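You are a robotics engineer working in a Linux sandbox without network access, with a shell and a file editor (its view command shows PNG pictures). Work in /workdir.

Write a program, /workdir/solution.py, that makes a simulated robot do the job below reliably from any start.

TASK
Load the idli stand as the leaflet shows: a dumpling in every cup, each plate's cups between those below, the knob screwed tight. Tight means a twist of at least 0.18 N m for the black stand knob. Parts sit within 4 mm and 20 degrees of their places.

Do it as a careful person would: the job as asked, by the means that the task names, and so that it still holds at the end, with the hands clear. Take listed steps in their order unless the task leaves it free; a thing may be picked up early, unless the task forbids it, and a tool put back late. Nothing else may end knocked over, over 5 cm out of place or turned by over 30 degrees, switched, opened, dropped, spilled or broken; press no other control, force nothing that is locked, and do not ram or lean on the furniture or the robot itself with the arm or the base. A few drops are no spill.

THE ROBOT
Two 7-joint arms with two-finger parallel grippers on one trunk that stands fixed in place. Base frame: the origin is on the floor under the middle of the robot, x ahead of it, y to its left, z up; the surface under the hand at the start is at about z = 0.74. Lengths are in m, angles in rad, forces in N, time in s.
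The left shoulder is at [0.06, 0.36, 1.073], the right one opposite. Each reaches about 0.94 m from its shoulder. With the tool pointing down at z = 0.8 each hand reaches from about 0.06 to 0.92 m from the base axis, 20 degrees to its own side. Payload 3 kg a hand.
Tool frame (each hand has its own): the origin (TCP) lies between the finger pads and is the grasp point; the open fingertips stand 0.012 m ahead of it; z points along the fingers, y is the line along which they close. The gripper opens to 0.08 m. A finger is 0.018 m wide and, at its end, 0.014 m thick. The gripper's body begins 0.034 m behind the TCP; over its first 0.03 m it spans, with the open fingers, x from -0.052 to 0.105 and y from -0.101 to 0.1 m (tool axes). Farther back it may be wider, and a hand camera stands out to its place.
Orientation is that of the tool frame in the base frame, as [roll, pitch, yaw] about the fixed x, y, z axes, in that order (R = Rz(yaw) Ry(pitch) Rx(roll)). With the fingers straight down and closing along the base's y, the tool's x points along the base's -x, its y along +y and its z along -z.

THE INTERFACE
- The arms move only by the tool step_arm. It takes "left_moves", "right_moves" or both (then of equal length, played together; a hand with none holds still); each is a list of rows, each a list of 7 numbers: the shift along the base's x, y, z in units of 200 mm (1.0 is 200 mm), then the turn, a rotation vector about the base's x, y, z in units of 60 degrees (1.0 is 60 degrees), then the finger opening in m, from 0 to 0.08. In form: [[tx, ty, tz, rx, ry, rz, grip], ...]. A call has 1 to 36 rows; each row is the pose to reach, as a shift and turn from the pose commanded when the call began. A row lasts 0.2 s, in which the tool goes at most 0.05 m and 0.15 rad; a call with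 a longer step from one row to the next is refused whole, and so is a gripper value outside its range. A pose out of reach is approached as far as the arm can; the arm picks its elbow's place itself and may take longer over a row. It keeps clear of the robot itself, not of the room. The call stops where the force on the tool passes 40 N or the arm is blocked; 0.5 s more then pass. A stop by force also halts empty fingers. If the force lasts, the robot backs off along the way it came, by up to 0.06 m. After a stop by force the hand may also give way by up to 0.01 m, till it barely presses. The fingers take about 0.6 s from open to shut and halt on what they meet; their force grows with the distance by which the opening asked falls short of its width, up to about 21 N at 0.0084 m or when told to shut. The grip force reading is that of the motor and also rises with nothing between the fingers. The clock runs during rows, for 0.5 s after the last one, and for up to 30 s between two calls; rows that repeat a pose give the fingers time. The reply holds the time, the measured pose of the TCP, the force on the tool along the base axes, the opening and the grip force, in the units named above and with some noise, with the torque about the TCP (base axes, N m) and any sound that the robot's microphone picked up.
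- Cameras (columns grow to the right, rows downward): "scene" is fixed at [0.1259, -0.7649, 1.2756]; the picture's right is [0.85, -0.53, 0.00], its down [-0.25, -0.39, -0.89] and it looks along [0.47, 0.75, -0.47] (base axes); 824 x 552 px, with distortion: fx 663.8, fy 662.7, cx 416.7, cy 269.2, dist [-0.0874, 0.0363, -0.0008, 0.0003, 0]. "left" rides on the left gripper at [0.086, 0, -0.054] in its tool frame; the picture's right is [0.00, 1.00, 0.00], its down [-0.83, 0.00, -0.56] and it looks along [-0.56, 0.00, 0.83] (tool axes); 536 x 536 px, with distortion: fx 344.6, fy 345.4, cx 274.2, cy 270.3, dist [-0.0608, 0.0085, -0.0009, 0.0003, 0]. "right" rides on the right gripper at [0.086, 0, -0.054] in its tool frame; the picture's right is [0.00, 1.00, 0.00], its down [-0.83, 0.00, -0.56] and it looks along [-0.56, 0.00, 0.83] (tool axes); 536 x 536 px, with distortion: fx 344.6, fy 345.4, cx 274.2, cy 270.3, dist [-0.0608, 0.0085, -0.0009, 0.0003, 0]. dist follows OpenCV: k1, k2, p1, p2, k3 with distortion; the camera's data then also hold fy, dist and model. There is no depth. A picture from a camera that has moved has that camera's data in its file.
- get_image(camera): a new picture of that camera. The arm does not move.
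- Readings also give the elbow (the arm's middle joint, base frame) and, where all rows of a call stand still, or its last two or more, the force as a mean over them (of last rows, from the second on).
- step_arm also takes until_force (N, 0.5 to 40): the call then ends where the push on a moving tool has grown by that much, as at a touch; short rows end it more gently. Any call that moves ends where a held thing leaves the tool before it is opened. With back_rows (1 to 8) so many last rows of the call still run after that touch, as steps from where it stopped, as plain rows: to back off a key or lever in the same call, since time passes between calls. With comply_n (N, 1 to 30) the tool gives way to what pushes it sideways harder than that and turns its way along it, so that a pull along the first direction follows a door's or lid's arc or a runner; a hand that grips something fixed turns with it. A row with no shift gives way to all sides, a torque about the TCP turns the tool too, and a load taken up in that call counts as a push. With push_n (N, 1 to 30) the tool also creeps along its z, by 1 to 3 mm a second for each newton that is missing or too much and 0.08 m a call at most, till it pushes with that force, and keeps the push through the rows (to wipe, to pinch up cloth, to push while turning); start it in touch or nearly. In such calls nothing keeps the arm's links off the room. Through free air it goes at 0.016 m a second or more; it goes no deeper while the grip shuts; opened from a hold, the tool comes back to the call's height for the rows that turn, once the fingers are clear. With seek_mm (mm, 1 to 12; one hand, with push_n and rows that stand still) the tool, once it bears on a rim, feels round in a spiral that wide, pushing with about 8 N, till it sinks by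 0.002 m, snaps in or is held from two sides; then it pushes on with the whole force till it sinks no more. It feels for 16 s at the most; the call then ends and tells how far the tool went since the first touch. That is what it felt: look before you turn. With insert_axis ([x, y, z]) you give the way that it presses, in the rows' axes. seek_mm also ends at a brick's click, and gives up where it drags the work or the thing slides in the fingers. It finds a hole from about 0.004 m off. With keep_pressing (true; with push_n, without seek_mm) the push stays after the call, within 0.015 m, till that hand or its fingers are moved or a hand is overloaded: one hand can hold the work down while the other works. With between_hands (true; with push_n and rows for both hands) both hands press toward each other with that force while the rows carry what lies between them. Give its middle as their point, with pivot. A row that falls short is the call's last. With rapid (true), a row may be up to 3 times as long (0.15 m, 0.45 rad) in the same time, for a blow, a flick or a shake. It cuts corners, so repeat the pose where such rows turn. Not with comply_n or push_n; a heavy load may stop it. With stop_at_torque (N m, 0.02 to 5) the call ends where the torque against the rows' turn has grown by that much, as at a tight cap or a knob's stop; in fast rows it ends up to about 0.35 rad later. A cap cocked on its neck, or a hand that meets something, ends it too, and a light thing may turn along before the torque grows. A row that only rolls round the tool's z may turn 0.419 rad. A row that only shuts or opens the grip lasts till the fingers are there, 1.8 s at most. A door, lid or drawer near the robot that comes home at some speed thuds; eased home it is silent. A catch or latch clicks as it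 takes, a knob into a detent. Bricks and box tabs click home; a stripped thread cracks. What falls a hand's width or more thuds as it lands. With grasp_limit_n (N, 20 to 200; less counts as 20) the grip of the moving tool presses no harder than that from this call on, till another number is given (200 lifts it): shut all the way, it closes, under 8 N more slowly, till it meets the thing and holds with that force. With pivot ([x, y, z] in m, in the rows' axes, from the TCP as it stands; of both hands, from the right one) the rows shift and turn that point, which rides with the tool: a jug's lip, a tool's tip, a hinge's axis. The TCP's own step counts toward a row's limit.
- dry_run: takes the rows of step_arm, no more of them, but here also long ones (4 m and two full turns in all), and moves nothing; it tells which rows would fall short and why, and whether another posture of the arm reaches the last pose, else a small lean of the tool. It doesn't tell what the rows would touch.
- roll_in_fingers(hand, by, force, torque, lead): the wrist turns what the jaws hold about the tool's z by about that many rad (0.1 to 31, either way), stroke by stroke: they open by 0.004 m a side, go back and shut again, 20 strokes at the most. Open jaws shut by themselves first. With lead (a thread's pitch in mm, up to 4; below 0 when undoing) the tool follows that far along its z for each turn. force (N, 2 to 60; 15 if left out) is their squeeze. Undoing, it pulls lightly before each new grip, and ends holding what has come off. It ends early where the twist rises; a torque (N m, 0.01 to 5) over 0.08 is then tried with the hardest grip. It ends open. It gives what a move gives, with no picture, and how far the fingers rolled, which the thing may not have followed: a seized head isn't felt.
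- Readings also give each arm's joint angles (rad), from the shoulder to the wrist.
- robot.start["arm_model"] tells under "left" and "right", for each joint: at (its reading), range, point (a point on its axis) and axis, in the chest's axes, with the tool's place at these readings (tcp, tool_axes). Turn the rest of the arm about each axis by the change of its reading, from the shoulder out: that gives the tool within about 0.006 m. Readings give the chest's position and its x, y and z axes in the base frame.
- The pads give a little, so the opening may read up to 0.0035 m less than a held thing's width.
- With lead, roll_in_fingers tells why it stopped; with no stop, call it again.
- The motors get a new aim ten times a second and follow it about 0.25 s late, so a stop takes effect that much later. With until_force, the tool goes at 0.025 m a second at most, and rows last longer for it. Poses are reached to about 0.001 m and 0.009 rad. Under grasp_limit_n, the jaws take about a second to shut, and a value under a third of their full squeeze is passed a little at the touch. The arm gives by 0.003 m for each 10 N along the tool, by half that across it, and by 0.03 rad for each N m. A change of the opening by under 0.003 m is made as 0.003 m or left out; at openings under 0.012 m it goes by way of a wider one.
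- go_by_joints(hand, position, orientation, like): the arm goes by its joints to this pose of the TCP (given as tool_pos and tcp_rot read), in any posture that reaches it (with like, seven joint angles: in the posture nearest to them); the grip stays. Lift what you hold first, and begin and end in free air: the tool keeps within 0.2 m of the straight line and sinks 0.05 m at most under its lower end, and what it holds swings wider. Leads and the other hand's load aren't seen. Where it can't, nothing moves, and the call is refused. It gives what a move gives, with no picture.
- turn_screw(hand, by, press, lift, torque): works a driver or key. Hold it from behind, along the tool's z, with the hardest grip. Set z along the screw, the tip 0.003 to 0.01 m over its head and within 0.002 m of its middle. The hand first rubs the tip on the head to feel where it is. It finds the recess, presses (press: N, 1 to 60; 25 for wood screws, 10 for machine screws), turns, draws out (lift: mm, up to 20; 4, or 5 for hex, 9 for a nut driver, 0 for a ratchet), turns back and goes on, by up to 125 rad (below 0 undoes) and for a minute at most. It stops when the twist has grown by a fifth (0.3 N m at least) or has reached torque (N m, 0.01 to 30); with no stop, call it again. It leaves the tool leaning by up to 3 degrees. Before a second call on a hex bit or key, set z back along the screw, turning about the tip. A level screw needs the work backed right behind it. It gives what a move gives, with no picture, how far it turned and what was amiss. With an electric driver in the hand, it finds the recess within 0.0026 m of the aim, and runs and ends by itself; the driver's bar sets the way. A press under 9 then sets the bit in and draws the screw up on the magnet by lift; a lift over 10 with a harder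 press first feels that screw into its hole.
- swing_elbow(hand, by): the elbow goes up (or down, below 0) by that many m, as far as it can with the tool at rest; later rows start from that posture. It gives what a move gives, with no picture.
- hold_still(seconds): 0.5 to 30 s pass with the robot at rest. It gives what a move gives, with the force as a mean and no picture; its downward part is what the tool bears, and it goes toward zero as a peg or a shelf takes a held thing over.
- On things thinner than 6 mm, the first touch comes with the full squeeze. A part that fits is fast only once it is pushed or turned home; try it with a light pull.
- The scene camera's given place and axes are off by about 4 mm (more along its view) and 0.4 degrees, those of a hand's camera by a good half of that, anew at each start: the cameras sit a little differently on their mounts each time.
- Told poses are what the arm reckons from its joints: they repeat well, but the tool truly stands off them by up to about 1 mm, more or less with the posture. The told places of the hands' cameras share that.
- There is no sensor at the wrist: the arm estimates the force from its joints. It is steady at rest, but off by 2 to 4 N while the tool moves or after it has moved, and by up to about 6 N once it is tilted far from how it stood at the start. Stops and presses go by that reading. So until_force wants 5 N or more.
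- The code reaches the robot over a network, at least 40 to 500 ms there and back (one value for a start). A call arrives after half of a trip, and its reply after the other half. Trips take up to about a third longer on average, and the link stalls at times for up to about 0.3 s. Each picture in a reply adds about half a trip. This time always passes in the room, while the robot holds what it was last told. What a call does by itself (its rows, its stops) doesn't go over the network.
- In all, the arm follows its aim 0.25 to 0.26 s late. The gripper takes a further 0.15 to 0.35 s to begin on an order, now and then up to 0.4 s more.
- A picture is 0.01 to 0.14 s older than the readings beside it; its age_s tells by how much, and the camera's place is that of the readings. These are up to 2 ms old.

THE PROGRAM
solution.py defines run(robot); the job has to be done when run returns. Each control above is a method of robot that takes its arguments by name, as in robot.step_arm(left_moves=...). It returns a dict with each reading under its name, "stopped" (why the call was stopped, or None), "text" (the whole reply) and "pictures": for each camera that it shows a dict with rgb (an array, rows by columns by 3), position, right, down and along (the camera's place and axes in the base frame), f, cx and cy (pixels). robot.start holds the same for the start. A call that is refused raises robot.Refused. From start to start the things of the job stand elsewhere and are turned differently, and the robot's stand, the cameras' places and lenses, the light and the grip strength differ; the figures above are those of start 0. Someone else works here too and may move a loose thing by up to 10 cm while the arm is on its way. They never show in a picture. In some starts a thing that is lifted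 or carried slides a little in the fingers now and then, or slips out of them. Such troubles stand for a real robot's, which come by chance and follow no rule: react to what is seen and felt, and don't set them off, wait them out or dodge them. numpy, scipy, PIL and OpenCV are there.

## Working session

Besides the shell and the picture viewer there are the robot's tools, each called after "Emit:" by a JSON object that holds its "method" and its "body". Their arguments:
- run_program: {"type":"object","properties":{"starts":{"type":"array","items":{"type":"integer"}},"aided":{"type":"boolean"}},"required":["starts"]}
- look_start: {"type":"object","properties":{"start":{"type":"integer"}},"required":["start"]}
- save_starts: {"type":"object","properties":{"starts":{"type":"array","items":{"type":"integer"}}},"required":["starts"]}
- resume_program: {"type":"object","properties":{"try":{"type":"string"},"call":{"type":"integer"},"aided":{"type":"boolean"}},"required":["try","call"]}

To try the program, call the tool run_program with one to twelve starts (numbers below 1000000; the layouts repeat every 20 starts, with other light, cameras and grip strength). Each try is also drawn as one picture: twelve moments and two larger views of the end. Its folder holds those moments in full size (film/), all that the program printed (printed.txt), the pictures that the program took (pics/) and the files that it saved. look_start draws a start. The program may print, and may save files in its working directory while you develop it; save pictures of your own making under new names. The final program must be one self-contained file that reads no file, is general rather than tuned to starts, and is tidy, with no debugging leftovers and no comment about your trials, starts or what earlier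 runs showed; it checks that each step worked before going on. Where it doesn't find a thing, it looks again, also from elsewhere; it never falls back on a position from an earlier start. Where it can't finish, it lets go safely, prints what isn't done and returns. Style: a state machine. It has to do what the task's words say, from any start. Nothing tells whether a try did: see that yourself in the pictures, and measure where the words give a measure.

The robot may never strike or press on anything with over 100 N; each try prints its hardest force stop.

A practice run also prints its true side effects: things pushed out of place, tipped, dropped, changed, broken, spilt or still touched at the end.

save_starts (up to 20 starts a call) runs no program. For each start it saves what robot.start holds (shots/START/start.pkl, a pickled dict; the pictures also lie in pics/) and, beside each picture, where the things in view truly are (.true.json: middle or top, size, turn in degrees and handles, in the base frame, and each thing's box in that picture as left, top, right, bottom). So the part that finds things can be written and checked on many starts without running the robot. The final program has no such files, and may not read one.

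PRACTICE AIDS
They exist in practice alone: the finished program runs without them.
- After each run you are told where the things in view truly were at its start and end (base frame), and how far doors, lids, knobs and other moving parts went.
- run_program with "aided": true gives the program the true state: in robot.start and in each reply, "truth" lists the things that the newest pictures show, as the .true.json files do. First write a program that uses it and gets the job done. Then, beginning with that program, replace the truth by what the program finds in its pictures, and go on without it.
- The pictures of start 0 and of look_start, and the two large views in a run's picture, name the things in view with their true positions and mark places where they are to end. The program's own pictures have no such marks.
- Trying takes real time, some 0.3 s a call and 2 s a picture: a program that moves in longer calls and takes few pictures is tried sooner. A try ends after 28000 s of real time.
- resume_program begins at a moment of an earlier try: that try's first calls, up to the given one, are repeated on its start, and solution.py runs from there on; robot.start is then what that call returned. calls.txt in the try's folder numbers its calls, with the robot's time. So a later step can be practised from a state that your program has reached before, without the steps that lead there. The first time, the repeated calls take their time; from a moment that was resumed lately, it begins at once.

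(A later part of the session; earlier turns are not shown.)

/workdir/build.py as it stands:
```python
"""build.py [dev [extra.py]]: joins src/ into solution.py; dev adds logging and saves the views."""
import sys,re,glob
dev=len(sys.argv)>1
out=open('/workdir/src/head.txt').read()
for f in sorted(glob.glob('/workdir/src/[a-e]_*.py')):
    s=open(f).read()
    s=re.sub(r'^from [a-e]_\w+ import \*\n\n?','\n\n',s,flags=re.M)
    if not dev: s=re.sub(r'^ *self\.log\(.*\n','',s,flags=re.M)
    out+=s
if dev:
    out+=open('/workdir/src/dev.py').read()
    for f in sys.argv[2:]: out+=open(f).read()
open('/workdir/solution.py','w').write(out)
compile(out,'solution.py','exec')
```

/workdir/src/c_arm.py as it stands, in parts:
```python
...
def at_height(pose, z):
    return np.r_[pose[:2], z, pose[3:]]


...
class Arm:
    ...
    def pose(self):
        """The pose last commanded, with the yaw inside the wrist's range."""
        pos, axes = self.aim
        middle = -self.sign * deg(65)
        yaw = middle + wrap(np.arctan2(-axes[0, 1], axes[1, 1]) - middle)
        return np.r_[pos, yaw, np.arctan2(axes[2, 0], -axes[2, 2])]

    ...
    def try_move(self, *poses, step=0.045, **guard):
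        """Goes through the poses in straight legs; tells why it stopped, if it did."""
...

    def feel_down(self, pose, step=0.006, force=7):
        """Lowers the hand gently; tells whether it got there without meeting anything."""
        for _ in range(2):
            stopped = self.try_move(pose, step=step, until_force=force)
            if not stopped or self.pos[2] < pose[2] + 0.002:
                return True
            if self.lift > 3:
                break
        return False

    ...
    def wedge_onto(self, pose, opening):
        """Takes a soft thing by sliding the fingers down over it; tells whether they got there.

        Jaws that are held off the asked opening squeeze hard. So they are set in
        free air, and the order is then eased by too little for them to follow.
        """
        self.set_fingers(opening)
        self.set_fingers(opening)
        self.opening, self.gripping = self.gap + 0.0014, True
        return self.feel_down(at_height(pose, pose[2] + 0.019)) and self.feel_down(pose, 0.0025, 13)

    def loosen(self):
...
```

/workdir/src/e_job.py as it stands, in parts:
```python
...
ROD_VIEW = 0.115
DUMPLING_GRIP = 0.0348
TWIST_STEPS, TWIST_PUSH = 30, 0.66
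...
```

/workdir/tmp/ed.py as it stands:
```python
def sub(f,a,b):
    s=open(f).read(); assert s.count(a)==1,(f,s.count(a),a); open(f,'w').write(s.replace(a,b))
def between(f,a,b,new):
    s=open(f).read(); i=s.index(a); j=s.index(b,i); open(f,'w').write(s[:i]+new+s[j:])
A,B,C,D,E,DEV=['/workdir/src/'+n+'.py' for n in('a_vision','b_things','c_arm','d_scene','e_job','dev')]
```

```bash
cd /workdir; grep -v '   ! ' runs/040_start4/log.txt | sed 's/np.float64//g' | cut -c1-330
```

```text
  59 wedge 34.8 0.0025 0 0 0.0349 [(False, (1.2), 4.4, 0.0355)] up 0.0352 0.9 5.5
  71 wedge 34.8 0.0025 0.0012 0 0.0352 [(False, (0.5), 3.7, 0.0355)] up 0.0355 0.6 4.1
  85 wedge 34.8 0.0025 0 15 0.0346 [(True, (10.9), 1.0, 0.0349), (True, (9.4), 0.6, 0.0349), (True, (7.9), 0.0, 0.0352)] up 0.0349 1.8 11.5
 101 wedge 34.8 0.001 0 0 0.0349 [(True, (7.6), 2.2, 0.0355), (False, (-0.2), 2.0, 0.0352)] up 0.0352 0.4 3.8
 114 wedge 34.8 0.001 0.0012 0 0.0352 [(True, (8.7), 3.6, 0.0355), (False, (-0.8), 2.4, 0.0352)] up 0.0352 0.8 3.4
 128 wedge 34.8 0.001 0 15 0.0352 [(True, (9.5), 3.9, 0.0355), (True, (7.8), 3.9, 0.0358), (False, (-0.6), 2.3, 0.0355)] up 0.0355 0.7 3
 143 wedge 35.4 0.0025 0 0 0.0355 [(False, (-0.6), 3.2, 0.0358)] up 0.0358 0.3 3.2
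 155 wedge 35.4 0.0025 0.0012 0 0.0358 [(False, (-0.2), 2.0, 0.0358)] up 0.0358 0.4 3.6
 168 wedge 35.4 0.0025 0 15 0.0358 [(True, (8.1), 0.4, 0.0362), (False, (1.4), 4.3, 0.0365)] up 0.0358 1.1 5.1
 184 wedge 35.4 0.001 0 0 0.0349 [(True, (9.4), 2.6, 0.0355), (False, (0.8), 3.3, 0.0355)] up 0.0352 0.7 4
 197 wedge 35.4 0.001 0.0012 0 0.0352 [(True, (7.2), 0.4, 0.0358), (False, (0.7), 1.3, 0.0355)] up 0.0355 1.2 4.2
 210 wedge 35.4 0.001 0 15 0.0355 [(True, (6.8), -0.1, 0.0358), (False, (1.2), 2.3, 0.0358)] up 0.0358 0.7 4.7
 226 wedge 34.8 0.005 0 0 0.0346 [(True, (9.0), 0.6, 0.0349), (False, (1.8), 4.3, 0.0352)] up 0.0349 0.6 5.1
 239 wedge 34.8 0.005 0.0012 0 0.0352 [(True, (8.2), 0.3, 0.0352), (False, (1.1), 2.2, 0.0355)] up 0.0355 1.4 4.6
 252 wedge 34.8 0.005 0 15 0.0352 [(True, (9.5), 0.8, 0.0355), (False, (2.1), 4.0, 0.0358)] up 0.0355 0.8 5.3
 267 wedge 35.8 0.0025 0 0 0.0355 [(False, (1.3), 2.3, 0.0358)] up 0.0358 0.7 4.7
 279 wedge 35.8 0.0025 0.0012 0 0.0355 [(False, (1.1), 2.6, 0.0358)] up 0.0358 0.9 4.6
 292 wedge 35.8 0.0025 0 15 0.0358 [(True, (8.1), -0.7, 0.0362), (False, (0.8), 2.6, 0.0362)] up 0.0358 0.7 4
 301 before 8 {'name': 'rice dumpling', 'centre': [0.417, -0.052, 0.761], 'size': [0.038, 0.038, 0.034], 'yaw': -68.0, 'tilt': 0, 'foot_top_z': [0.744, 0.778]}
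 308 [(34.6, 0.9), (34.1, 2.6), (33.0, 1.5), (32.0, 4.2), (30.6, 4.3), (29.9, 9.1)]
 310 after {'name': 'rice dumpling', 'centre': [0.417, -0.052, 0.761], 'size': [0.038, 0.038, 0.034], 'yaw': -68.0, 'tilt': 0, 'foot_top_z': [0.744, 0.778]}
 314 before 12 {'name': 'rice dumpling', 'centre': [0.492, -0.05, 0.761], 'size': [0.038, 0.038, 0.034], 'yaw': -18.0, 'tilt': 0, 'foot_top_z': [0.744, 0.778]}
 329 [(34.5, 1.2), (34.2, 1.0), (32.7, 5.7), (32.1, 4.3), (31.1, 4.2), (30.2, 4.9), (29.7, 6.7), (28.7, 7.5), (28.0, 8.2), (26.4, 8.9), (26.3, 9.8), (24.9, 10.5), (24.2, 11.6), (23.6, 12.4)]
 331 after {'name': 'rice dumpling', 'centre': [0.492, -0.05, 0.758], 'size': [0.038, 0.038, 0.034], 'yaw': -18.0, 'tilt': 0, 'foot_top_z': [0.741, 0.775]}
 335 before 16 {'name': 'rice dumpling', 'centre': [0.567, -0.048, 0.761], 'size': [0.038, 0.038, 0.034], 'yaw': 32.0, 'tilt': 0, 'foot_top_z': [0.744, 0.778]}
 357 [(34.6, 0.2), (34.1, 0.9), (33.4, 3.9), (32.2, 4.0), (30.5, 3.2), (29.8, 4.3), (29.2, 4.1), (28.1, 7.7), (27.6, 7.3), (26.9, 7.9), (25.7, 8.7), (24.8, 9.3), (24.2, 10.4), (23.0, 10.5), (22.2, 12.3), (21.8, 12.8), (20.8, 12.4), (19.7, 13.2), (19.5, 13.5), (18.5, 15.8), (17.7, 16.2)]
 359 after {'name': 'rice dumpling', 'centre': [0.567, -0.049, 0.755], 'size': [0.038, 0.038, 0.034], 'yaw': 31.0, 'tilt': 1, 'foot_top_z': [0.738, 0.772]}
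 363 before 21 {'name': 'rice dumpling', 'centre': [0.417, -0.051, 0.761], 'size': [0.038, 0.038, 0.034], 'yaw': -68.0, 'tilt': 0, 'foot_top_z': [0.744, 0.778]}
 387 [(35.2, 0.7), (34.4, 4.2), (33.2, 5.3), (32.2, 3.8), (31.6, 3.9), (30.4, 3.6), (28.8, 5.4), (28.3, 5.5), (26.8, 8.0), (26.0, 8.7), (24.9, 7.8), (24.5, 9.6), (23.1, 11.1), (22.3, 12.2), (21.8, 11.8), (19.3, 10.9), (19.1, 13.3), (18.5, 14.7), (17.7, 15.9), (16.8, 17.5), (15.5, 16.3), (14.6, 18.9), (14.1, 18.2)]
 389 after {'name': 'rice dumpling', 'centre': [0.418, -0.051, 0.753], 'size': [0.038, 0.038, 0.034], 'yaw': -68.0, 'tilt': 0, 'foot_top_z': [0.736, 0.77]}
 393 before 27 {'name': 'rice dumpling', 'centre': [0.568, -0.048, 0.755], 'size': [0.038, 0.038, 0.034], 'yaw': 31.0, 'tilt': 0, 'foot_top_z': [0.738, 0.772]}
 417 [(34.9, 1.6), (33.9, 1.6), (32.4, 1.4), (31.4, 1.3), (30.3, 1.3), (29.0, 1.5), (28.0, 1.2), (26.9, 1.4), (25.6, 1.3), (24.3, 1.5), (23.1, 1.5), (22.2, 1.8), (20.7, 3.5), (20.5, 4.1), (19.4, 5.6), (18.7, 8.2), (18.4, 9.0), (18.2, 10.9), (17.9, 13.4), (17.7, 15.0), (17.3, 16.5), (16.6, 17.9), (15.8, 18.3)]
 419 after {'name': 'rice dumpling', 'centre': [0.568, -0.048, 0.754], 'size': [0.038, 0.038, 0.034], 'yaw': 31.0, 'tilt': 0, 'foot_top_z': [0.737, 0.771]}
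 423 before 35 {'name': 'rice dumpling', 'centre': [0.493, -0.049, 0.758], 'size': [0.038, 0.038, 0.034], 'yaw': -19.0, 'tilt': 0, 'foot_top_z': [0.741, 0.775]}
 447 [(34.6, 1.8), (33.5, 1.5), (32.3, 0.7), (31.5, -0.1), (30.2, -0.1), (29.4, 2.3), (28.5, 6.0), (27.4, 4.6), (26.1, 4.1), (24.9, 5.1), (24.6, 5.5), (24.1, 8.2), (23.3, 9.5), (22.9, 11.1), (22.1, 12.2), (21.6, 12.8), (20.6, 14.4), (19.9, 14.7), (19.2, 15.4), (18.1, 16.5), (17.6, 16.9), (16.4, 18.4), (15.7, 19.0)]
 449 after {'name': 'rice dumpling', 'centre': [0.493, -0.049, 0.754], 'size': [0.038, 0.038, 0.034], 'yaw': -19.0, 'tilt': 1, 'foot_top_z': [0.736, 0.771]}
cpu 3
```

```bash
cd /workdir; for r in 031 032 033 034 035; do echo == $r; sed -n '/^def exp/,/^Job.exp/p' runs/${r}_start4/solution.py | tail -12 | cut -c1-200; grep -v '   ! ' runs/${r}_start4/log.txt | cut -c1-200 | head -16; done
```

```text
== 031
    for P,d in ((37,1.6),(37.5,1.8),(38,2.0),(37,2.4)):
        arm.set_fingers(0.045); arm.set_fingers(P/1e3); a=st(1); arm.set_fingers(arm.gap-d/1e3); self.log('air',P,d,a,'ask',arm.opening*1e3,st(2))
    for P,d in ((38,1.7),(38,1.7),(37,1.7),(37,1.7),(37.5,1.7),(37,1.7)):
        arm.set_fingers(0.045); arm.set_fingers(P/1e3); a=st(1); l0=arm.lift
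        ok=arm.feel_down(load.grasp); b=st(1); l1=arm.lift
        arm.set_fingers(arm.gap-d/1e3); c=st(4)
        arm.move(at_height(load.grasp, load.grasp[2] + 0.008)); e=st(1)
        load.local = (load.source[:3] - load.grasp[:3]) @ arm.axes * (1, 0, 1)
        v=arm.look(); p=settle([v],DUMPLING,load.pose(),0.008,free=(0,1,2))
        self.log('try',P,a,'|',ok,l0,l1,b,'| ask',arm.opening*1e3,c,'| up',e,(p-load.pose())[:3]*1e3)
        arm.move(load.grasp); arm.set_fingers(0.045); arm.move(top)
Job.exp=exp
  80 air 37 1.6 37.1/0.0 37.1/0.0 ask 35.5 37.1/0.0 37.1/0.0 37.1/0.1
  86 air 37.5 1.8 38.1/0.1 38.1/0.0 ask 36.3 38.1/0.0 38.1/0.1 38.1/0.0
  92 air 38 2 38.1/0.0 38.1/0.0 ask 36.1 34.9/0.1 34.9/0.1 34.9/0.0
  98 air 37 2.4 37.1/0.1 37.1/0.1 ask 34.7 33.9/0.0 33.9/0.1 33.9/0.2
 111 try 38 38.1/0.1 38.1/0.2 | True 0.5 0.9 38.1/0.1 38.1/0.1 | ask 36.4 38.1/0.2 38.1/0.0 38.1/0.0 38.1/0.2 38.1/0.1 | up 38.1/0.0 38.1/0.2 [-3.88 2.03 0.0167]
 127 try 38 38.1/0.0 38.1/0.1 | True 0.8 1.7 38.1/0.0 38.1/0.0 | ask 36.4 38.1/0.1 38.1/0.0 38.1/0.0 38.1/0.1 38.1/0.1 | up 38.1/0.0 38.1/0.0 [-5.8 0.905 1.07]
 144 try 37 37.1/0.0 37.1/0.1 | True 0.7 0.2 36.8/0.0 36.8/0.2 | ask 35.1 32.6/4.2 35.2/0.8 35.2/1.2 35.2/0.7 35.2/1.5 | up 35.2/0.9 35.2/1.4 [1.44 -0.955 0.495]
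 161 try 37 37.1/0.1 37.1/0.1 | True -0.5 -0.4 37.4/0.6 37.4/0.6 | ask 35.7 34.9/2.0 34.9/2.0 34.9/1.5 34.9/2.0 34.6/1.1 | up 34.6/0.9 34.6/1.6 [2.11 -1.67 0.0606]
 178 try 37.5 37.8/0.2 37.8/0.0 | True 0.2 0.8 37.8/0.3 37.8/0.1 | ask 36.1 35.2/1.4 35.2/0.8 35.2/1.0 35.2/1.6 35.2/1.3 | up 35.2/1.5 35.2/1.2 [1.67 -1.02 0.15]
 195 try 37 37.1/0.0 37.1/0.1 | True -0.8 1.2 37.8/0.6 36.8/0.2 | ask 35.1 34.2/1.6 34.2/1.8 34.2/1.4 34.2/2.0 34.2/2.0 | up 34.2/1.4 34.2/1.8 [2.17 -1.5 -0.247]
cpu 1
== 032
    arm.set_fingers(0.05); 
    for a in (40,41.2,42.4,43.6,44.8,43.6,42.4,41.2,40,38.8,50,40.3,50,40.6,50,35.4,50,35.7): arm.set_fingers(a/1e3); self.log('air',a,st(1))
    arm.set_fingers(0.045); arm.move(load.grasp)
    for A in (37,36.5,36,36,35.5,35.5,35,35,34.5):
        arm.set_fingers(0.055);arm.set_fingers(0.045); g=arm.gap*1e3; arm.set_fingers(A/1e3); self.log('plain from',g,'to',A,st(4))
    for P,d in ((39,2),(39,2),(38.5,2),(38.5,2),(38,2),(38,2),(38,2)):
        arm.set_fingers(0.055);arm.set_fingers(P/1e3); g=arm.gap*1e3; arm.set_fingers(arm.gap-d/1e3); self.log('short from',g,'ask',arm.opening*1e3,st(4))
    for P,e in ((36,0),(35,0),(35,0),(35,1.3),(34,0),(34,1.3)):
        arm.set_fingers(0.045); arm.move(top); arm.set_fingers(P/1e3); g=arm.gap*1e3; arm.opening+=e/1e3
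        arm.try_move(load.grasp,step=0.002); self.log('slide',P,e,g,arm.lift,st(4))
    arm.set_fingers(0.045); arm.move(top)
Job.exp=exp
  77 air 40 40.0/0.0 40.0/0.0
  79 air 41.2 40.0/0.0 40.0/0.0
  81 air 42.4 42.9/0.1 42.9/0.0
  83 air 43.6 42.9/0.1 42.9/0.0
  85 air 44.8 46.1/0.0 46.1/0.1
  87 air 43.6 42.9/0.0 42.9/0.1
  89 air 42.4 42.9/0.0 42.9/0.0
  91 air 41.2 42.9/0.1 42.9/0.1
  93 air 40 40.0/0.0 40.0/0.0
  95 air 38.8 40.0/0.1 40.0/0.1
  97 air 50 49.9/0.0 49.9/0.1
  99 air 40.3 40.0/0.2 40.0/0.1
 101 air 50 49.9/0.1 49.9/0.2
 103 air 40.6 41.0/0.1 41.0/0.1
 105 air 50 49.9/0.0 49.9/0.0
 107 air 35.4 34.9/0.0 34.9/0.0
== 033
        v=arm.look(); p=load.pose(); p=refine([v],DUMPLING,best_of([v],DUMPLING,lattice(p,x=(0.004,0.001),y=(0.004,0.001),z=(0.01,0.001))),[0,1,2])
        return ((p-load.pose())[:3]*1e3).round(1),round(float(dumpling_likeness(v,p)),2),[t['centre'] for t in R.get_image(camera='scene').get('truth',[]) if 'dump' in t['name'] and apart(t['centre'],
    for P in (38,38,39):
        arm.set_fingers(0.08); arm.set_fingers(0.044); arm.move(load.grasp)
        arm.set_fingers(P/1e3); a=st(1); arm.set_fingers(arm.gap-0.002); self.log(P,a,'|',st(2))
        load.local = (load.source[:3] - load.grasp[:3]) @ arm.axes * (1, 0, 1)
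        self.log('  at',*where())
        arm.try_move(at_height(arm.pose, arm.pose[2] + 0.02), at_height(arm.pose, arm.table + TRAVEL), step=0.03); self.log('  up',st(0),*where())
        p=arm.pose; arm.try_move(p+(0.05,-0.2,0,-1.5,0.17),p); self.log('  moved',st(0),*where())
        R.hold_still(seconds=15); self.log('  waited',st(1),*where())
        arm.try_move(at_height(load.grasp,load.grasp[2]+0.005)); arm.set_fingers(0.047); arm.move(top)
Job.exp=exp
  82 38 38.1/0.1 38.1/0.1 | 35.5/1.1! 35.2/0.8 35.2/1.2
  84   at [1 -0.3 0.1] 0.79 [[0.497, 0.329, 0.761]] [496 330 767]
  87   up 35.2/1.3 [1 -0.5 -0.5] 0.59 [[0.497, 0.328, 0.96]] [496 329 967]
  91   moved 35.2/0.9 [1.1 -0.5 -0.8] 0.61 [[0.497, 0.329, 0.96]] [496 330 967]
  95   waited 35.2/0.9 35.2/1.1 [1.5 -0.6 -1.2] 0.61 [[0.497, 0.329, 0.96]] [496 329 967]
 106 38 38.1/0.0 38.1/0.1 | 35.5/1.1! 35.2/0.9 35.2/1.2
 108   at [0.8 -0.4 0.2] 0.77 [[0.497, 0.329, 0.761]] [496 330 767]
 111   up 35.2/1.1 [0.7 -1.2 0.1] 0.58 [[0.496, 0.329, 0.961]] [496 330 966]
 115   moved 35.2/0.7 [0.3 -0.3 0.6] 0.47 [[0.497, 0.329, 0.961]] [497 329 967]
 119   waited 35.2/0.7 35.2/1.2 [0.7 -0.5 -0.3] 0.56 [[0.497, 0.329, 0.961]] [497 329 967]
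 130 39 39.0/0.0 39.0/0.1 | 36.2/0.8 36.2/0.2 36.2/0.5
 132   at [-0.5 0.2 2.4] 0.76 [[0.497, 0.329, 0.761]] [496 330 766]
 135   up 36.2/0.4 [0.4 -0.2 1.5] 0.61 [[0.497, 0.328, 0.961]] [496 329 967]
 139   moved 36.2/0.7 [-0.3 0.4 2.5] 0.63 [[0.497, 0.329, 0.961]] [496 329 966]
 143   waited 36.2/0.7 36.2/1.1 [-0.2 0.1 2.4] 0.6 [[0.497, 0.329, 0.961]] [496 330 966]
cpu 1
== 034
        return ' '.join('%.1f/%.1f%s'%x for x in o)
    def truth():
        return min([t['centre'] for t in R.get_image(camera='scene').get('truth',[]) if 'dump' in t['name']],key=lambda c:apart(c,arm.pos))
    src=load.source[:3].copy()
    for yaw,lean,h,P in ((-30,12,23,40),(-37,12,23,40),(-45,12,23,40),(-52,12,23,40),(-60,12,23,40),(-37,12,20,40),(-45,0,20,40),(-45,24,21,40),(-45,12,20,41),(-37,12,20,39),(-52,12,20,39)):
        g=hand_pose(src+h/1e3*UP,deg(yaw),deg(lean)); top=at_height(g,g[2]+0.028)
        arm.opening=0.08; arm.move(top); arm.set_fingers(0.044); arm.move(g)
        arm.set_fingers(P/1e3); a=st(0); arm.set_fingers(arm.gap-0.002); b=st(2)
        arm.try_move(at_height(g,g[2]+0.012)); p=arm.pose; arm.try_move(p+(0,0,0.04,0,0),p,step=0.045); c=st(0); t=truth()
        self.log(yaw,lean,h,P,a,'|',b,'|',c,'lifted',(t[2]-0.761)*1e3,'of',(arm.pos[2]-g[2])*1e3)
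        arm.try_move(at_height(g,g[2]+0.002)); arm.set_fingers(0.047); arm.move(top); src[:2]=truth()[:2]
Job.exp=exp
  83 -30 12 23 40 40.0/0.0 | 37.1/0.2 37.1/0.1 37.1/0.5 | 37.1/0.6 lifted 13 of 12.84
  97 -37 12 23 40 40.0/0.1 | 37.1/0.5 37.1/0.1 37.1/0.4 | 37.1/0.0 lifted 12 of 12.74
 111 -45 12 23 40 40.0/0.0 | 37.1/0.1 37.1/0.0 37.1/0.0 | 37.1/0.0 lifted 0 of 11.94
 125 -52 12 23 40 40.0/0.1 | 37.1/0.6 37.1/0.1 37.1/0.1 | 37.1/0.4 lifted 11 of 11.74
 139 -60 12 23 40 40.0/0.1 | 37.1/0.3 37.1/0.7 37.1/0.9 | 37.1/0.4 lifted 12 of 12.34
 153 -37 12 20 40 40.0/0.0 | 37.1/0.7 37.1/0.2 37.1/0.4 | 37.1/0.3 lifted 11 of 12.04
 167 -45 0 20 40 40.0/0.1 | 37.1/0.1 37.1/0.0 37.1/0.2 | 37.1/0.0 lifted 0 of 12.64
 181 -45 24 21 40 40.0/0.2 | 37.1/0.1 37.1/0.0 37.1/0.0 | 37.1/0.0 lifted 0 of 12.24
 195 -45 12 20 41 41.0/0.0 | 38.1/0.1 38.1/0.0 38.1/0.0 | 38.1/0.1 lifted 0 of 12.74
 209 -37 12 20 39 39.0/0.1 | 36.2/0.5 36.2/0.6 36.2/0.6 | 36.2/1.1 lifted 12 of 12.94
 223 -52 12 20 39 39.0/0.1 | 36.2/1.1 36.2/0.7 36.2/0.9 | 36.2/0.1 lifted 12 of 12.34
cpu 1
== 035
        return ' '.join('%.1f/%.1f%s'%x for x in o)
    def truth():
        return min([t for t in R.get_image(camera='scene').get('truth',[]) if 'dump' in t['name']],key=lambda c:apart(c['centre'],arm.pos))
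    src=load.source[:3].copy(); t=truth()
    for yaw,lean,h,P in ((-45,12,21,39),(-45,0,21,39),(-43,24,21,39),(-30,12,21,39),(-45,12,21,38),(-40,12,21,38),(-35,12,21,38)):
        g=hand_pose(src+h/1e3*UP,deg(yaw+t['yaw']),deg(lean)); top=at_height(g,g[2]+0.028)
        arm.opening=0.08; arm.move(top); arm.set_fingers(0.044); arm.move(g)
        arm.set_fingers(P/1e3); a=st(0); arm.set_fingers(arm.gap-0.002); b=st(5)
        arm.try_move(at_height(g,g[2]+0.012)); p=arm.pose; q=p+(0,0,0.14,0,0); arm.play([q,q,p+(0,0,.005,0,0),p]*3,rapid=True); c=st(0); t=truth()
        self.log(yaw,lean,h,P,a,'|',b,'|',c,'lifted',(t['centre'][2]-0.761)*1e3,'of',(arm.pos[2]-g[2])*1e3,t['yaw'],t['tilt'])
        arm.try_move(at_height(g,g[2]+0.002)); arm.set_fingers(0.047); arm.move(top); t=truth(); src[:2]=t['centre'][:2]
Job.exp=exp
  87 -45 12 21 39 39.0/0.0 | 36.2/0.2 36.2/0.1 36.2/0.2 36.2/0.5 36.2/0.7 36.2/0.6 | 36.2/1.2 lifted 10 of 12.44 0 1
 104 -45 0 21 39 39.0/0.0 | 36.2/0.6 36.2/0.1 36.2/0.7 36.2/1.2 36.2/0.2 36.2/0.1 | 36.2/0.5 lifted 11 of 12.54 0 1
 121 -43 24 21 39 39.0/0.1 | 36.2/0.1 36.2/0.0 36.2/0.6 36.2/0.3 36.2/0.6 36.2/0.5 | 35.8/0.1! lifted 0 of 26.64 -98 167
 128 TROUBLE exp: the left arm stopped: stopped in row 1 (left hand): the force on the tool passed its limit at 40 N (the readings are from after the stop); the commanded pose is now the measured one
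 147 survey {'plate': 3, 'spacer': 3, 'dumpling': 12, 'knob': 1} [0.484 0.159 0.74] 0.643
 147 q right [0.218 0.012 0.241 2.07 0.187 1.43 0.4]
 149 inspect None dz 0.3266 yaw -5.188 at [484 161] [0.729] [0.113 0.0452 0.0257] off [0 0 0] collar 0.2682 knob 0.1809 0000
 149 q right [0.508 0.433 0.431 1.78 -0.164 1.11 0.216]
 152 approach dumpling right [0.486 0.0299 0.744 0] [45 12] 45 [0.533 2.12 0 0]
 155 preset 0.0339 0.0352 0 1.5
 157 TROUBLE grip: the fingers met something on the way down to the dumpling
 176 survey {'plate': 3, 'spacer': 3, 'dumpling': 12, 'knob': 1} [0.485 0.165 0.74] 0.643
 176 q left [0.068 0.028 0.396 2.06 0.173 1.44 0.41]
 178 inspect None dz -0.6007 yaw -4.86 at [484 161] [0.845] [0.222 0.3 0.376] off [0 0 0] collar 0.1227 knob 0.0221 0000
 178 q left [0.07 -0.154 0.328 2.52 -0.042 0.892 -0.539]
 181 approach dumpling left [0.451 0.31 0.744 0] [-35 12] -35 [1.44 -1.91 0 0]
```

```bash
cd /workdir; grep -v ' air ' runs/032_start4/log.txt | cut -c1-200 | head -40; grep '!' runs/033_start4/log.txt | cut -c1-250 | head -3; sed -n '/def close_softly/,/^$/p' runs/036_start4/solution.py; for s in 4 6 10 11; do grep 'grip dumpling' runs/036_start$s/log.txt | awk '{printf "%s/%s/%s  ",$4,$5,$6}'; echo; done
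```

```text
 120 plain from 45.1 to 37 37.1/0.8 37.1/0.7 37.1/0.1 37.1/0.2 37.1/0.3
 123   ! exp step_arm stopped in row 1 (left hand): the held thing left the tool; the commanded pose is now the measured one []
 127 plain from 45.1 to 36.5 36.2/0.9! 36.2/0.5 36.2/0.1 36.2/0.7 36.2/0.4
 130   ! exp step_arm stopped in row 1 (left hand): the held thing left the tool; the commanded pose is now the measured one []
 134 plain from 45.4 to 36 29.4/10.8! 35.8/0.8 35.8/0.8 35.8/0.3 35.8/0.7
 138   ! exp step_arm stopped in row 1 (left hand): the held thing left the tool; the commanded pose is now the measured one []
 141 plain from 44.8 to 36 36.2/1.4 35.8/0.6! 35.8/0.3 35.8/0.3 35.8/0.6
 148 plain from 44.8 to 35.5 30.7/16.8 35.5/0.9 35.5/1.1 35.5/0.7 35.5/0.4
 151   ! exp step_arm stopped in row 1 (left hand): the held thing left the tool; the commanded pose is now the measured one []
 155 plain from 44.5 to 35.5 29.1/11.7! 35.5/0.0 35.5/1.0 35.5/0.1 35.5/0.4
 158   ! exp step_arm stopped in row 1 (left hand): the held thing left the tool; the commanded pose is now the measured one []
 162 plain from 44.5 to 35 34.2/1.8! 33.9/0.9 33.9/1.4 33.9/0.7 33.9/1.2
 165   ! exp step_arm stopped in row 1 (left hand): the held thing left the tool; the commanded pose is now the measured one []
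 169 plain from 45.1 to 35 28.5/11.2! 35.5/0.7 35.5/0.4 35.5/0.4 35.5/0.7
 173   ! exp step_arm stopped in row 1 (left hand): the held thing left the tool; the commanded pose is now the measured one []
 176 plain from 45.4 to 34.5 34.6/1.6 34.6/1.0! 34.6/0.9 34.6/0.8 34.6/1.0
 183 short from 38.7 ask 36.7 35.8/0.7 35.8/0.5 35.8/1.1 35.8/0.6 35.8/0.3
 190 short from 38.7 ask 36.7 35.8/0.4 35.8/0.7 35.8/0.6 35.8/0.4 35.8/0.5
 197 short from 39 ask 37 35.8/0.6 35.8/0.8 35.8/0.1 35.8/1.0 35.8/0.3
 204 short from 38.1 ask 36.1 35.2/1.1 35.2/0.8 35.2/0.7 35.2/0.9 35.2/1.0
 211 short from 38.1 ask 36.1 35.2/0.6 35.2/0.8 35.2/0.7 35.2/1.0 35.2/0.2
 218 short from 38.4 ask 36.4 35.5/0.3 35.5/0.4 35.5/0.1 35.5/1.0 35.5/0.7
 225 short from 38.4 ask 36.4 35.5/0.3 35.5/0.7 35.5/0.2 35.5/0.5 35.5/0.3
 233 slide 36 0 35.5 2.5 35.8/0.9 35.8/0.1 35.8/0.2 35.8/0.7 35.8/0.3
 241 slide 35 0 34.6 3.1 35.2/1.8 34.9/0.1 34.9/0.8 34.9/0.7 34.9/0.2
 249 slide 35 0 34.9 3.4 35.5/1.6 34.9/0.6 34.9/0.7 35.2/0.3 35.2/0.7
 257 slide 35 1.3 35.2 2.7 35.5/1.6 35.2/0.3 35.2/0.1 35.2/0.3 35.2/0.3
 262   ! exp step_arm stopped in row 1 (left hand): the held thing left the tool; the commanded pose is now the measured one []
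 265 slide 34 0 34.2 10.3 34.9/4.2 34.6/0.1! 27.2/9.5 34.6/0.5 34.6/0.6
 273 slide 34 1.3 34.6 4.3 34.9/1.7 34.6/0.3 34.6/0.6 34.6/0.5 34.6/0.8
cpu 0
  80   ! exp step_arm stopped in row 1 (left hand): the held thing left the tool; the commanded pose is now the measured one []
  82 38 38.1/0.1 38.1/0.1 | 35.5/1.1! 35.2/0.8 35.2/1.2
 104   ! exp step_arm stopped in row 1 (left hand): the held thing left the tool; the commanded pose is now the measured one []
    def close_softly(self, width):
        """Closes on a soft thing of this width.

0.0362/0.037/1.2  0.0362/0.037/0  0.0362/0.037/0  0.0362/0.037/0.5  0.0362/0.037/0.9  0.0362/0.037/0.1  0.0362/0.037/0.2  0.0362/0.037/0.1  0.0362/0.037/0.4  
0.0362/0.0369/0.7  0.0362/0.0369/0.8  0.0362/0.0369/0.7  0.0362/0.0369/0.4  0.0362/0.0369/0.1  0.0362/0.0369/0.1  0.036/0.0368/0.9  0.036/0.0369/0.5  0.0362/0.0369/0.8  0.0362/0.0369/1.4  0.0362/0.0369/0.4  0.036/0.0369/0  
0.0388/0.0368/0.1  0.0361/0.0371/0.3  0.0361/0.0371/0.2  0.0361/0.0371/0.2  0.0361/0.0371/0.6  0.0361/0.0371/1  0.0361/0.0371/0.2  0.0388/0.0368/0.1  0.0388/0.0368/0.1  0.0388/0.0368/0.1  0.0388/0.0368/0.1  0.0388/0.0368/0.1  0.0388/0.0368/0  0.0388/0.0368/0  0.0388/0.0368/0  0.0388/0.0368/0.2  0.0388/0.0368/0.1  0.0388/0.0368/0  0.0388/0.0368/0.1  0.0388/0.0368/0  0.0357/0.0368/0.6  
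0.0363/0.037/0.2  0.0363/0.037/0.6  0.0363/0.037/0.5  0.0359/0.0366/1.3  0.0363/0.037/0.4  0.0363/0.037/0.6  0.0359/0.0366/0.4  0.0361/0.037/0.6  0.0363/0.037/0  0.0363/0.037/0  0.0363/0.037/0.5  0.0363/0.037/1  0.0363/0.037/0.5  0.0363/0.037/0.6  0.0361/0.037/0.1  0.0363/0.037/0.2  
```

```bash
cd /workdir; cat > tmp/p3.py <<'EOF'
from ed import *
sub(C,'''        return self.feel_down(at_height(pose, pose[2] + 0.019)) and self.feel_down(pose, 0.0025, 13)
''','''        if not self.feel_down(at_height(pose, pose[2] + 0.019)):
            return False
        for _ in range(5):
            height = self.pos[2]
            self.try_move(pose, step=0.0025, until_force=10)
            if not pose[2] + 0.003 < self.pos[2] < height - 0.0007:
                break
        return self.pos[2] < pose[2] + 0.004
''')
sub(C,"def feel_down(self, pose, step=0.006, force=7):","def feel_down(self, pose):")
sub(C,"stopped = self.try_move(pose, step=step, until_force=force)","stopped = self.try_move(pose, step=0.006, until_force=7)")
sub(E,"DUMPLING_GRIP = 0.0348","DUMPLING_GRIP = 0.0352")
EOF
PYTHONPATH=tmp python tmp/p3.py; python build.py dev
```

```text
(no output)
```

Emit:
{"method": "run_program", "body": {"starts": [10,12,13,14,15,16]}}

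```text
start 10: the program ran to its end; ended at 1182 s after 485 calls; force stops 0; side effects: none; picture: runs/041_start10/film.png
truly, at the start (base frame, m): idli stand middle [0.586, 0.02, 0.826], turned -100.0 degrees; idli plate middle [0.476, 0.381, 0.756], turned -90.0 degrees; rice dumpling middle [0.528, 0.254, 0.761], turned -90.0 degrees; rice dumpling middle [0.603, 0.254, 0.761], turned -40.0 degrees; rice dumpling middle [0.678, 0.253, 0.761], turned 10.0 degrees; steel spacer middle [0.438, 0.253, 0.754], turned -90.0 degrees; idli plate middle [0.47, -0.336, 0.756], turned -75.0 degrees; rice dumpling middle [0.522, -0.209, 0.761], turned -70.0 degrees; rice dumpling middle [0.597, -0.209, 0.761], turned -20.0 degrees; rice dumpling middle [0.672, -0.209, 0.761], turned 30.0 degrees; steel spacer middle [0.432, -0.207, 0.754], turned -90.0 degrees; idli plate middle [0.65, 0.38, 0.756], turned -60.0 degrees; rice dumpling middle [0.527, 0.184, 0.761], turned -50.0 degrees; rice dumpling middle [0.602, 0.184, 0.761], turned 0.0 degrees; rice dumpling middle [0.677, 0.183, 0.761], turned 50.0 degrees; steel spacer middle [0.455, 0.214, 0.754], turned -116.0 degrees
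truly, at the end (base frame, m): idli stand middle [0.588, 0.02, 0.826], turned -102.0 degrees; idli plate middle [0.588, 0.02, 0.81], turned -33.0 degrees; rice dumpling middle [0.544, 0.022, 0.817], turned 132.0 degrees; rice dumpling middle [0.608, -0.019, 0.817], turned -64.0 degrees; rice dumpling middle [0.612, 0.057, 0.817], turned 42.0 degrees; steel spacer middle [0.588, 0.02, 0.832], turned -94.0 degrees; idli plate middle [0.589, 0.02, 0.89], turned -35.0 degrees; rice dumpling middle [0.614, 0.059, 0.897], turned -59.0 degrees; rice dumpling middle [0.544, 0.023, 0.897], turned -1.0 degrees; rice dumpling middle [0.605, -0.02, 0.897], turned -19.0 degrees; steel spacer middle [0.588, 0.021, 0.872], turned -99.0 degrees; idli plate middle [0.588, 0.021, 0.77], turned -92.0 degrees; rice dumpling middle [0.565, -0.016, 0.777], turned -102.0 degrees; rice dumpling middle [0.567, 0.059, 0.777], turned -18.0 degrees; idli plate middle [0.588, 0.021, 0.85], turned -94.0 degrees; rice dumpling middle [0.629, 0.019, 0.857], turned -86.0 degrees

start 12: the program ran to its end; ended at 1110 s after 502 calls; force stops 0; side effects: none; picture: runs/041_start12/film.png
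truly, at the start (base frame, m): idli stand middle [0.472, 0.02, 0.826], turned -86.0 degrees; idli plate middle [0.374, 0.362, 0.756], turned -89.0 degrees; rice dumpling middle [0.428, 0.236, 0.761], turned -89.0 degrees; rice dumpling middle [0.503, 0.237, 0.761], turned -39.0 degrees; rice dumpling middle [0.578, 0.238, 0.761], turned 11.0 degrees; steel spacer middle [0.338, 0.232, 0.754], turned -89.0 degrees; idli plate middle [0.367, -0.342, 0.756], turned -78.0 degrees; rice dumpling middle [0.425, -0.217, 0.761], turned -73.0 degrees; rice dumpling middle [0.5, -0.221, 0.761], turned -23.0 degrees; rice dumpling middle [0.575, -0.224, 0.761], turned 27.0 degrees; steel spacer middle [0.335, -0.211, 0.754], turned -93.0 degrees; idli plate middle [0.548, 0.364, 0.756], turned -59.0 degrees; rice dumpling middle [0.429, 0.166, 0.761], turned -49.0 degrees; rice dumpling middle [0.499, 0.155, 0.761], turned 122.0 degrees; rice dumpling middle [0.579, 0.168, 0.761], turned 51.0 degrees; steel spacer middle [0.361, 0.141, 0.754], turned -71.0 degrees
truly, at the end (base frame, m): idli stand middle [0.475, 0.025, 0.826], turned -96.0 degrees; idli plate middle [0.475, 0.025, 0.81], turned -161.0 degrees; rice dumpling middle [0.431, 0.035, 0.817], turned 124.0 degrees; rice dumpling middle [0.489, -0.014, 0.817], turned -62.0 degrees; rice dumpling middle [0.504, 0.061, 0.817], turned 42.0 degrees; steel spacer middle [0.476, 0.026, 0.832], turned -110.0 degrees; idli plate middle [0.475, 0.025, 0.89], turned -41.0 degrees; rice dumpling middle [0.432, 0.034, 0.897], turned -67.0 degrees; rice dumpling middle [0.503, 0.056, 0.897], turned -13.0 degrees; rice dumpling middle [0.488, -0.016, 0.897], turned 92.0 degrees; steel spacer middle [0.475, 0.026, 0.872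], turned -105.0 degrees; idli plate middle [0.475, 0.025, 0.77], turned -100.0 degrees; rice dumpling middle [0.448, -0.008, 0.777], turned -110.0 degrees; rice dumpling middle [0.461, 0.067, 0.777], turned -139.0 degrees; idli plate middle [0.475, 0.026, 0.85], turned -101.0 degrees; rice dumpling middle [0.461, 0.064, 0.857], turned 3.0 degrees
sight: the rod is not seen

start 13: the program ran to its end; ended at 1140 s after 544 calls; force stops 0; side effects: none; picture: runs/041_start13/film.png
truly, at the start (base frame, m): idli stand middle [0.509, 0.074, 0.826], turned -97.0 degrees; idli plate middle [0.416, 0.432, 0.756], turned -89.0 degrees; rice dumpling middle [0.469, 0.306, 0.761], turned -89.0 degrees; rice dumpling middle [0.544, 0.307, 0.761], turned -39.0 degrees; rice dumpling middle [0.619, 0.308, 0.761], turned 11.0 degrees; steel spacer middle [0.379, 0.303, 0.754], turned -89.0 degrees; idli plate middle [0.429, -0.29, 0.756], turned -75.0 degrees; rice dumpling middle [0.481, -0.163, 0.761], turned -70.0 degrees; rice dumpling middle [0.556, -0.162, 0.761], turned -20.0 degrees; rice dumpling middle [0.631, -0.162, 0.761], turned 30.0 degrees; steel spacer middle [0.391, -0.161, 0.754], turned -90.0 degrees; idli plate middle [0.59, 0.434, 0.756], turned -59.0 degrees; rice dumpling middle [0.47, 0.236, 0.761], turned -49.0 degrees; rice dumpling middle [0.545, 0.237, 0.761], turned 1.0 degrees; rice dumpling middle [0.631, 0.243, 0.761], turned -104.0 degrees; steel spacer middle [0.386, 0.106, 0.75], turned -154.0 degrees
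truly, at the end (base frame, m): idli stand middle [0.511, 0.075, 0.826], turned -103.0 degrees; idli plate middle [0.511, 0.076, 0.89], turned -163.0 degrees; rice dumpling middle [0.521, 0.034, 0.897], turned -124.0 degrees; rice dumpling middle [0.467, 0.085, 0.897], turned -78.0 degrees; rice dumpling middle [0.539, 0.106, 0.897], turned 33.0 degrees; idli plate middle [0.511, 0.075, 0.81], turned -38.0 degrees; rice dumpling middle [0.495, 0.114, 0.857], turned 38.0 degrees; rice dumpling middle [0.485, 0.04, 0.857], turned -142.0 degrees; idli plate middle [0.511, 0.075, 0.77], turned -97.0 degrees; rice dumpling middle [0.494, 0.116, 0.777], turned 4.0 degrees; idli plate middle [0.511, 0.075, 0.85], turned 22.0 degrees; rice dumpling middle [0.537, 0.108, 0.817], turned 8.0 degrees; rice dumpling middle [0.468, 0.081, 0.817], turned -177.0 degrees; black stand knob middle [0.511, 0.075, 0.916], turned 90.0 degrees; red tray middle [0.504, 0.359, 0.746], turned -89.0 degrees
sight: the rod is not seen
sight: the rod is not seen
sight: the rod is not seen

start 14: the program ran to its end; ended at 1011 s after 489 calls; force stops 0; side effects: none; picture: runs/041_start14/film.png
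truly, at the start (base frame, m): idli stand middle [0.466, 0.062, 0.826], turned -66.0 degrees; idli plate middle [0.357, 0.434, 0.756], turned -91.0 degrees; rice dumpling middle [0.408, 0.307, 0.761], turned -91.0 degrees; rice dumpling middle [0.483, 0.306, 0.761], turned -41.0 degrees; rice dumpling middle [0.558, 0.305, 0.761], turned 9.0 degrees; steel spacer middle [0.318, 0.306, 0.754], turned -91.0 degrees; idli plate middle [0.376, -0.278, 0.756], turned -76.0 degrees; rice dumpling middle [0.43, -0.152, 0.761], turned -71.0 degrees; rice dumpling middle [0.505, -0.153, 0.761], turned -21.0 degrees; rice dumpling middle [0.58, -0.154, 0.761], turned 29.0 degrees; steel spacer middle [0.34, -0.148, 0.754], turned -91.0 degrees; idli plate middle [0.531, 0.432, 0.756], turned -61.0 degrees; rice dumpling middle [0.418, 0.227, 0.761], turned -88.0 degrees; rice dumpling middle [0.482, 0.236, 0.761], turned -1.0 degrees; rice dumpling middle [0.557, 0.235, 0.761], turned 49.0 degrees; steel spacer middle [0.359, 0.21, 0.754], turned 25.0 degrees
truly, at the end (base frame, m): idli stand middle [0.466, 0.064, 0.826], turned -68.0 degrees; idli plate middle [0.466, 0.063, 0.81], turned -154.0 degrees; rice dumpling middle [0.49, 0.099, 0.817], turned -54.0 degrees; rice dumpling middle [0.485, 0.025, 0.817], turned -72.0 degrees; rice dumpling middle [0.425, 0.067, 0.817], turned -138.0 degrees; steel spacer middle [0.465, 0.064, 0.832], turned -109.0 degrees; idli plate middle [0.465, 0.064, 0.85], turned -94.0 degrees; rice dumpling middle [0.492, 0.1, 0.897], turned -64.0 degrees; rice dumpling middle [0.425, 0.067, 0.897], turned -10.0 degrees; rice dumpling middle [0.485, 0.024, 0.897], turned 100.0 degrees; steel spacer middle [0.466, 0.064, 0.872], turned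 -95.0 degrees; idli plate middle [0.466, 0.064, 0.77], turned -93.0 degrees; rice dumpling middle [0.443, 0.028, 0.777], turned -43.0 degrees; rice dumpling middle [0.447, 0.101, 0.777], turned -126.0 degrees; idli plate middle [0.466, 0.063, 0.89], turned -35.0 degrees; rice dumpling middle [0.507, 0.059, 0.857], turned -76.0 degrees

start 15: the program ran to its end; ended at 1373 s after 563 calls; force stops 0; side effects: none; picture: runs/041_start15/film.png
truly, at the start (base frame, m): idli stand middle [0.573, 0.075, 0.826], turned -77.0 degrees; idli plate middle [0.473, 0.411, 0.756], turned -90.0 degrees; rice dumpling middle [0.525, 0.284, 0.761], turned -90.0 degrees; rice dumpling middle [0.6, 0.284, 0.761], turned -40.0 degrees; rice dumpling middle [0.675, 0.284, 0.761], turned 10.0 degrees; steel spacer middle [0.435, 0.281, 0.754], turned -90.0 degrees; idli plate middle [0.473, -0.283, 0.756], turned -72.0 degrees; rice dumpling middle [0.519, -0.153, 0.761], turned -67.0 degrees; rice dumpling middle [0.594, -0.15, 0.761], turned -17.0 degrees; rice dumpling middle [0.668, -0.146, 0.761], turned 33.0 degrees; steel spacer middle [0.429, -0.156, 0.754], turned -87.0 degrees; idli plate middle [0.647, 0.411, 0.756], turned -60.0 degrees; rice dumpling middle [0.525, 0.214, 0.761], turned -50.0 degrees; rice dumpling middle [0.6, 0.214, 0.761], turned 0.0 degrees; rice dumpling middle [0.675, 0.214, 0.761], turned 50.0 degrees; steel spacer middle [0.689, 0.12, 0.75], turned 82.0 degrees
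truly, at the end (base frame, m): idli stand middle [0.577, 0.075, 0.826], turned -82.0 degrees; idli plate middle [0.577, 0.074, 0.85], turned -95.0 degrees; rice dumpling middle [0.551, 0.041, 0.857], turned -170.0 degrees; rice dumpling middle [0.558, 0.113, 0.857], turned 100.0 degrees; idli plate middle [0.577, 0.074, 0.89], turned -36.0 degrees; rice dumpling middle [0.533, 0.078, 0.897], turned -13.0 degrees; rice dumpling middle [0.605, 0.11, 0.897], turned -9.0 degrees; rice dumpling middle [0.595, 0.034, 0.897], turned 99.0 degrees; idli plate middle [0.577, 0.075, 0.81], turned -155.0 degrees; rice dumpling middle [0.595, 0.035, 0.817], turned 146.0 degrees; rice dumpling middle [0.534, 0.078, 0.817], turned 37.0 degrees; idli plate middle [0.577, 0.074, 0.77], turned 26.0 degrees; rice dumpling middle [0.553, 0.038, 0.777], turned -115.0 degrees; black stand knob middle [0.577, 0.075, 0.916], turned 158.0 degrees; red tray middle [0.56, 0.337, 0.746], turned -90.0 degrees
grip: the left arm stopped: stopped in row 6 (left hand): the held thing left the tool; the commanded pose is now the measured one
grip: the fingers met something on the way down to the dumpling

start 16: the program ran to its end; ended at 1122 s after 513 calls; force stops 0; side effects: none; picture: runs/041_start16/film.png
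truly, at the start (base frame, m): idli stand middle [0.513, 0.015, 0.826], turned -83.0 degrees; idli plate middle [0.395, 0.379, 0.756], turned -89.0 degrees; rice dumpling middle [0.449, 0.253, 0.761], turned -89.0 degrees; rice dumpling middle [0.524, 0.253, 0.761], turned -39.0 degrees; rice dumpling middle [0.599, 0.254, 0.761], turned 11.0 degrees; steel spacer middle [0.359, 0.249, 0.754], turned -89.0 degrees; idli plate middle [0.426, -0.325, 0.756], turned -77.0 degrees; rice dumpling middle [0.482, -0.199, 0.761], turned -72.0 degrees; rice dumpling middle [0.557, -0.201, 0.761], turned -22.0 degrees; rice dumpling middle [0.631, -0.204, 0.761], turned 28.0 degrees; steel spacer middle [0.392, -0.194, 0.754], turned -92.0 degrees; idli plate middle [0.569, 0.381, 0.756], turned -59.0 degrees; rice dumpling middle [0.45, 0.183, 0.761], turned -49.0 degrees; rice dumpling middle [0.525, 0.183, 0.761], turned 1.0 degrees; rice dumpling middle [0.61, 0.182, 0.761], turned 31.0 degrees; steel spacer middle [0.396, 0.15, 0.754], turned 33.0 degrees
truly, at the end (base frame, m): idli stand middle [0.512, 0.015, 0.826], turned -89.0 degrees; idli plate middle [0.512, 0.015, 0.81], turned -37.0 degrees; rice dumpling middle [0.469, 0.021, 0.817], turned 128.0 degrees; rice dumpling middle [0.527, -0.026, 0.817], turned -58.0 degrees; rice dumpling middle [0.538, 0.048, 0.817], turned 38.0 degrees; steel spacer middle [0.511, 0.014, 0.832], turned -91.0 degrees; idli plate middle [0.512, 0.014, 0.85], turned -98.0 degrees; rice dumpling middle [0.538, 0.048, 0.897], turned -61.0 degrees; rice dumpling middle [0.468, 0.022, 0.897], turned -11.0 degrees; rice dumpling middle [0.527, -0.026, 0.897], turned 96.0 degrees; steel spacer middle [0.512, 0.015, 0.872], turned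 -85.0 degrees; idli plate middle [0.511, 0.015, 0.77], turned -97.0 degrees; rice dumpling middle [0.485, -0.021, 0.777], turned -107.0 degrees; rice dumpling middle [0.495, 0.055, 0.777], turned -166.0 degrees; idli plate middle [0.512, 0.015, 0.89], turned -39.0 degrees; rice dumpling middle [0.551, 0.008, 0.857], turned -93.0 degrees
```

```bash
cd /workdir; python tmp/sum.py 41
```

```text
== 041_start10 cpu 187
 plate yaws [-0.0, 0.1, -0.6, -1.4]
 pokes 8
 dumpling gaps [35.7, 35.3, 35.3, 35.3, 35.3, 35.3, 36.1, 35.0, 35.7, 35.3, 35.7, 35.3] force 0.2 3.2
 held 0.5409 0.7788 squeeze [38.6]
 twist n 23 mean8 [-0.01, -0.01, 0.07, 0.17] 0.2585 z 931.8 929.6
== 041_start12 cpu 196
 plate yaws [-0.7, -0.3, 0.8, 0.9]
 pokes 8
 dumpling gaps [35.2, 35.2, 35.2, 35.2, 35.2, 35.5, 35.5, 35.2, 35.2, 35.2, 35.2, 35.2] force 0.7 2.1
 held 0.3852 0.7761 squeeze [44.0]
 twist n 24 mean8 [0.06, 0.08, 0.12, 0.19, 0.26] 0.2572 z 931.0 930.6
    155 TROUBLE sight: the rod is not seen
== 041_start13 cpu 225
 plate yaws [-0.8, -1.2, -1.3, -5.7]
 pokes 8
 dumpling gaps [35.3, 35.7, 35.7, 36.1, 35.3, 35.3, 35.3, 35.7, 35.7, 35.7, 35.7, 35.3] force 1.3 2.5
 held 0.4327 0.8084 squeeze [28.9]
 twist n 25 mean8 [0.02, 0.07, 0.15, 0.2, 0.24] 0.2548 z 930.7 929.6
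    154 TROUBLE sight: the rod is not seen
    157 TROUBLE sight: the rod is not seen
    160 TROUBLE sight: the rod is not seen
== 041_start14 cpu 191
 plate yaws [-0.1, -0.2, -0.2, -0.3]
 pokes 8
 dumpling gaps [35.8, 35.2, 35.5, 35.8, 35.5, 35.8, 36.2, 35.8, 36.2, 35.8, 35.8, 35.5] force 0.1 2.0
 held 0.4259 0.7606 squeeze [22.6]
 twist n 24 mean8 [0.06, 0.12, 0.18, 0.22, 0.24] 0.2445 z 930.4 928.4
== 041_start15 cpu 238
 plate yaws [0.1, 0.7, 0.4, 0.4]
 pokes 8
 dumpling gaps [36.0, 35.1, 35.4, 36.0, 35.4, 35.7, 35.7, 35.4, 35.7, 35.4, 35.4, 35.7] force 1.0 2.4
 held 0.5399 6.0 squeeze [30.8]
 twist n 23 mean8 [0.06, 0.09, 0.16, 0.21] 0.2708 z 931.3 930.4
     56   ! grip step_arm stopped in row 6 (left hand): the held thing left the tool; the commanded pose is now the measured one [] [([-1.5, 0.0, -0.3], 0.0, 24.2, 0.8813)]
     56 TROUBLE grip: the left arm stopped: stopped in row 6 (left hand): the held thing left the tool; the commanded pose is now the measured one
    416 TROUBLE grip: the fingers met something on the way down to the dumpling
== 041_start16 cpu 192
 plate yaws [0.1, 0.1, -0.2, -0.3]
 pokes 8
 dumpling gaps [35.3, 35.3, 35.3, 35.3, 35.7, 35.7, 35.3, 35.3, 35.3, 37.2, 35.7, 35.7] force 0.2 1.8
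 held 0.4402 0.8073 squeeze [31.2]
 twist n 28 mean8 [0.02, 0.08, 0.11, 0.19, 0.2, 0.23] 0.2274 z 930.9 928.4
```

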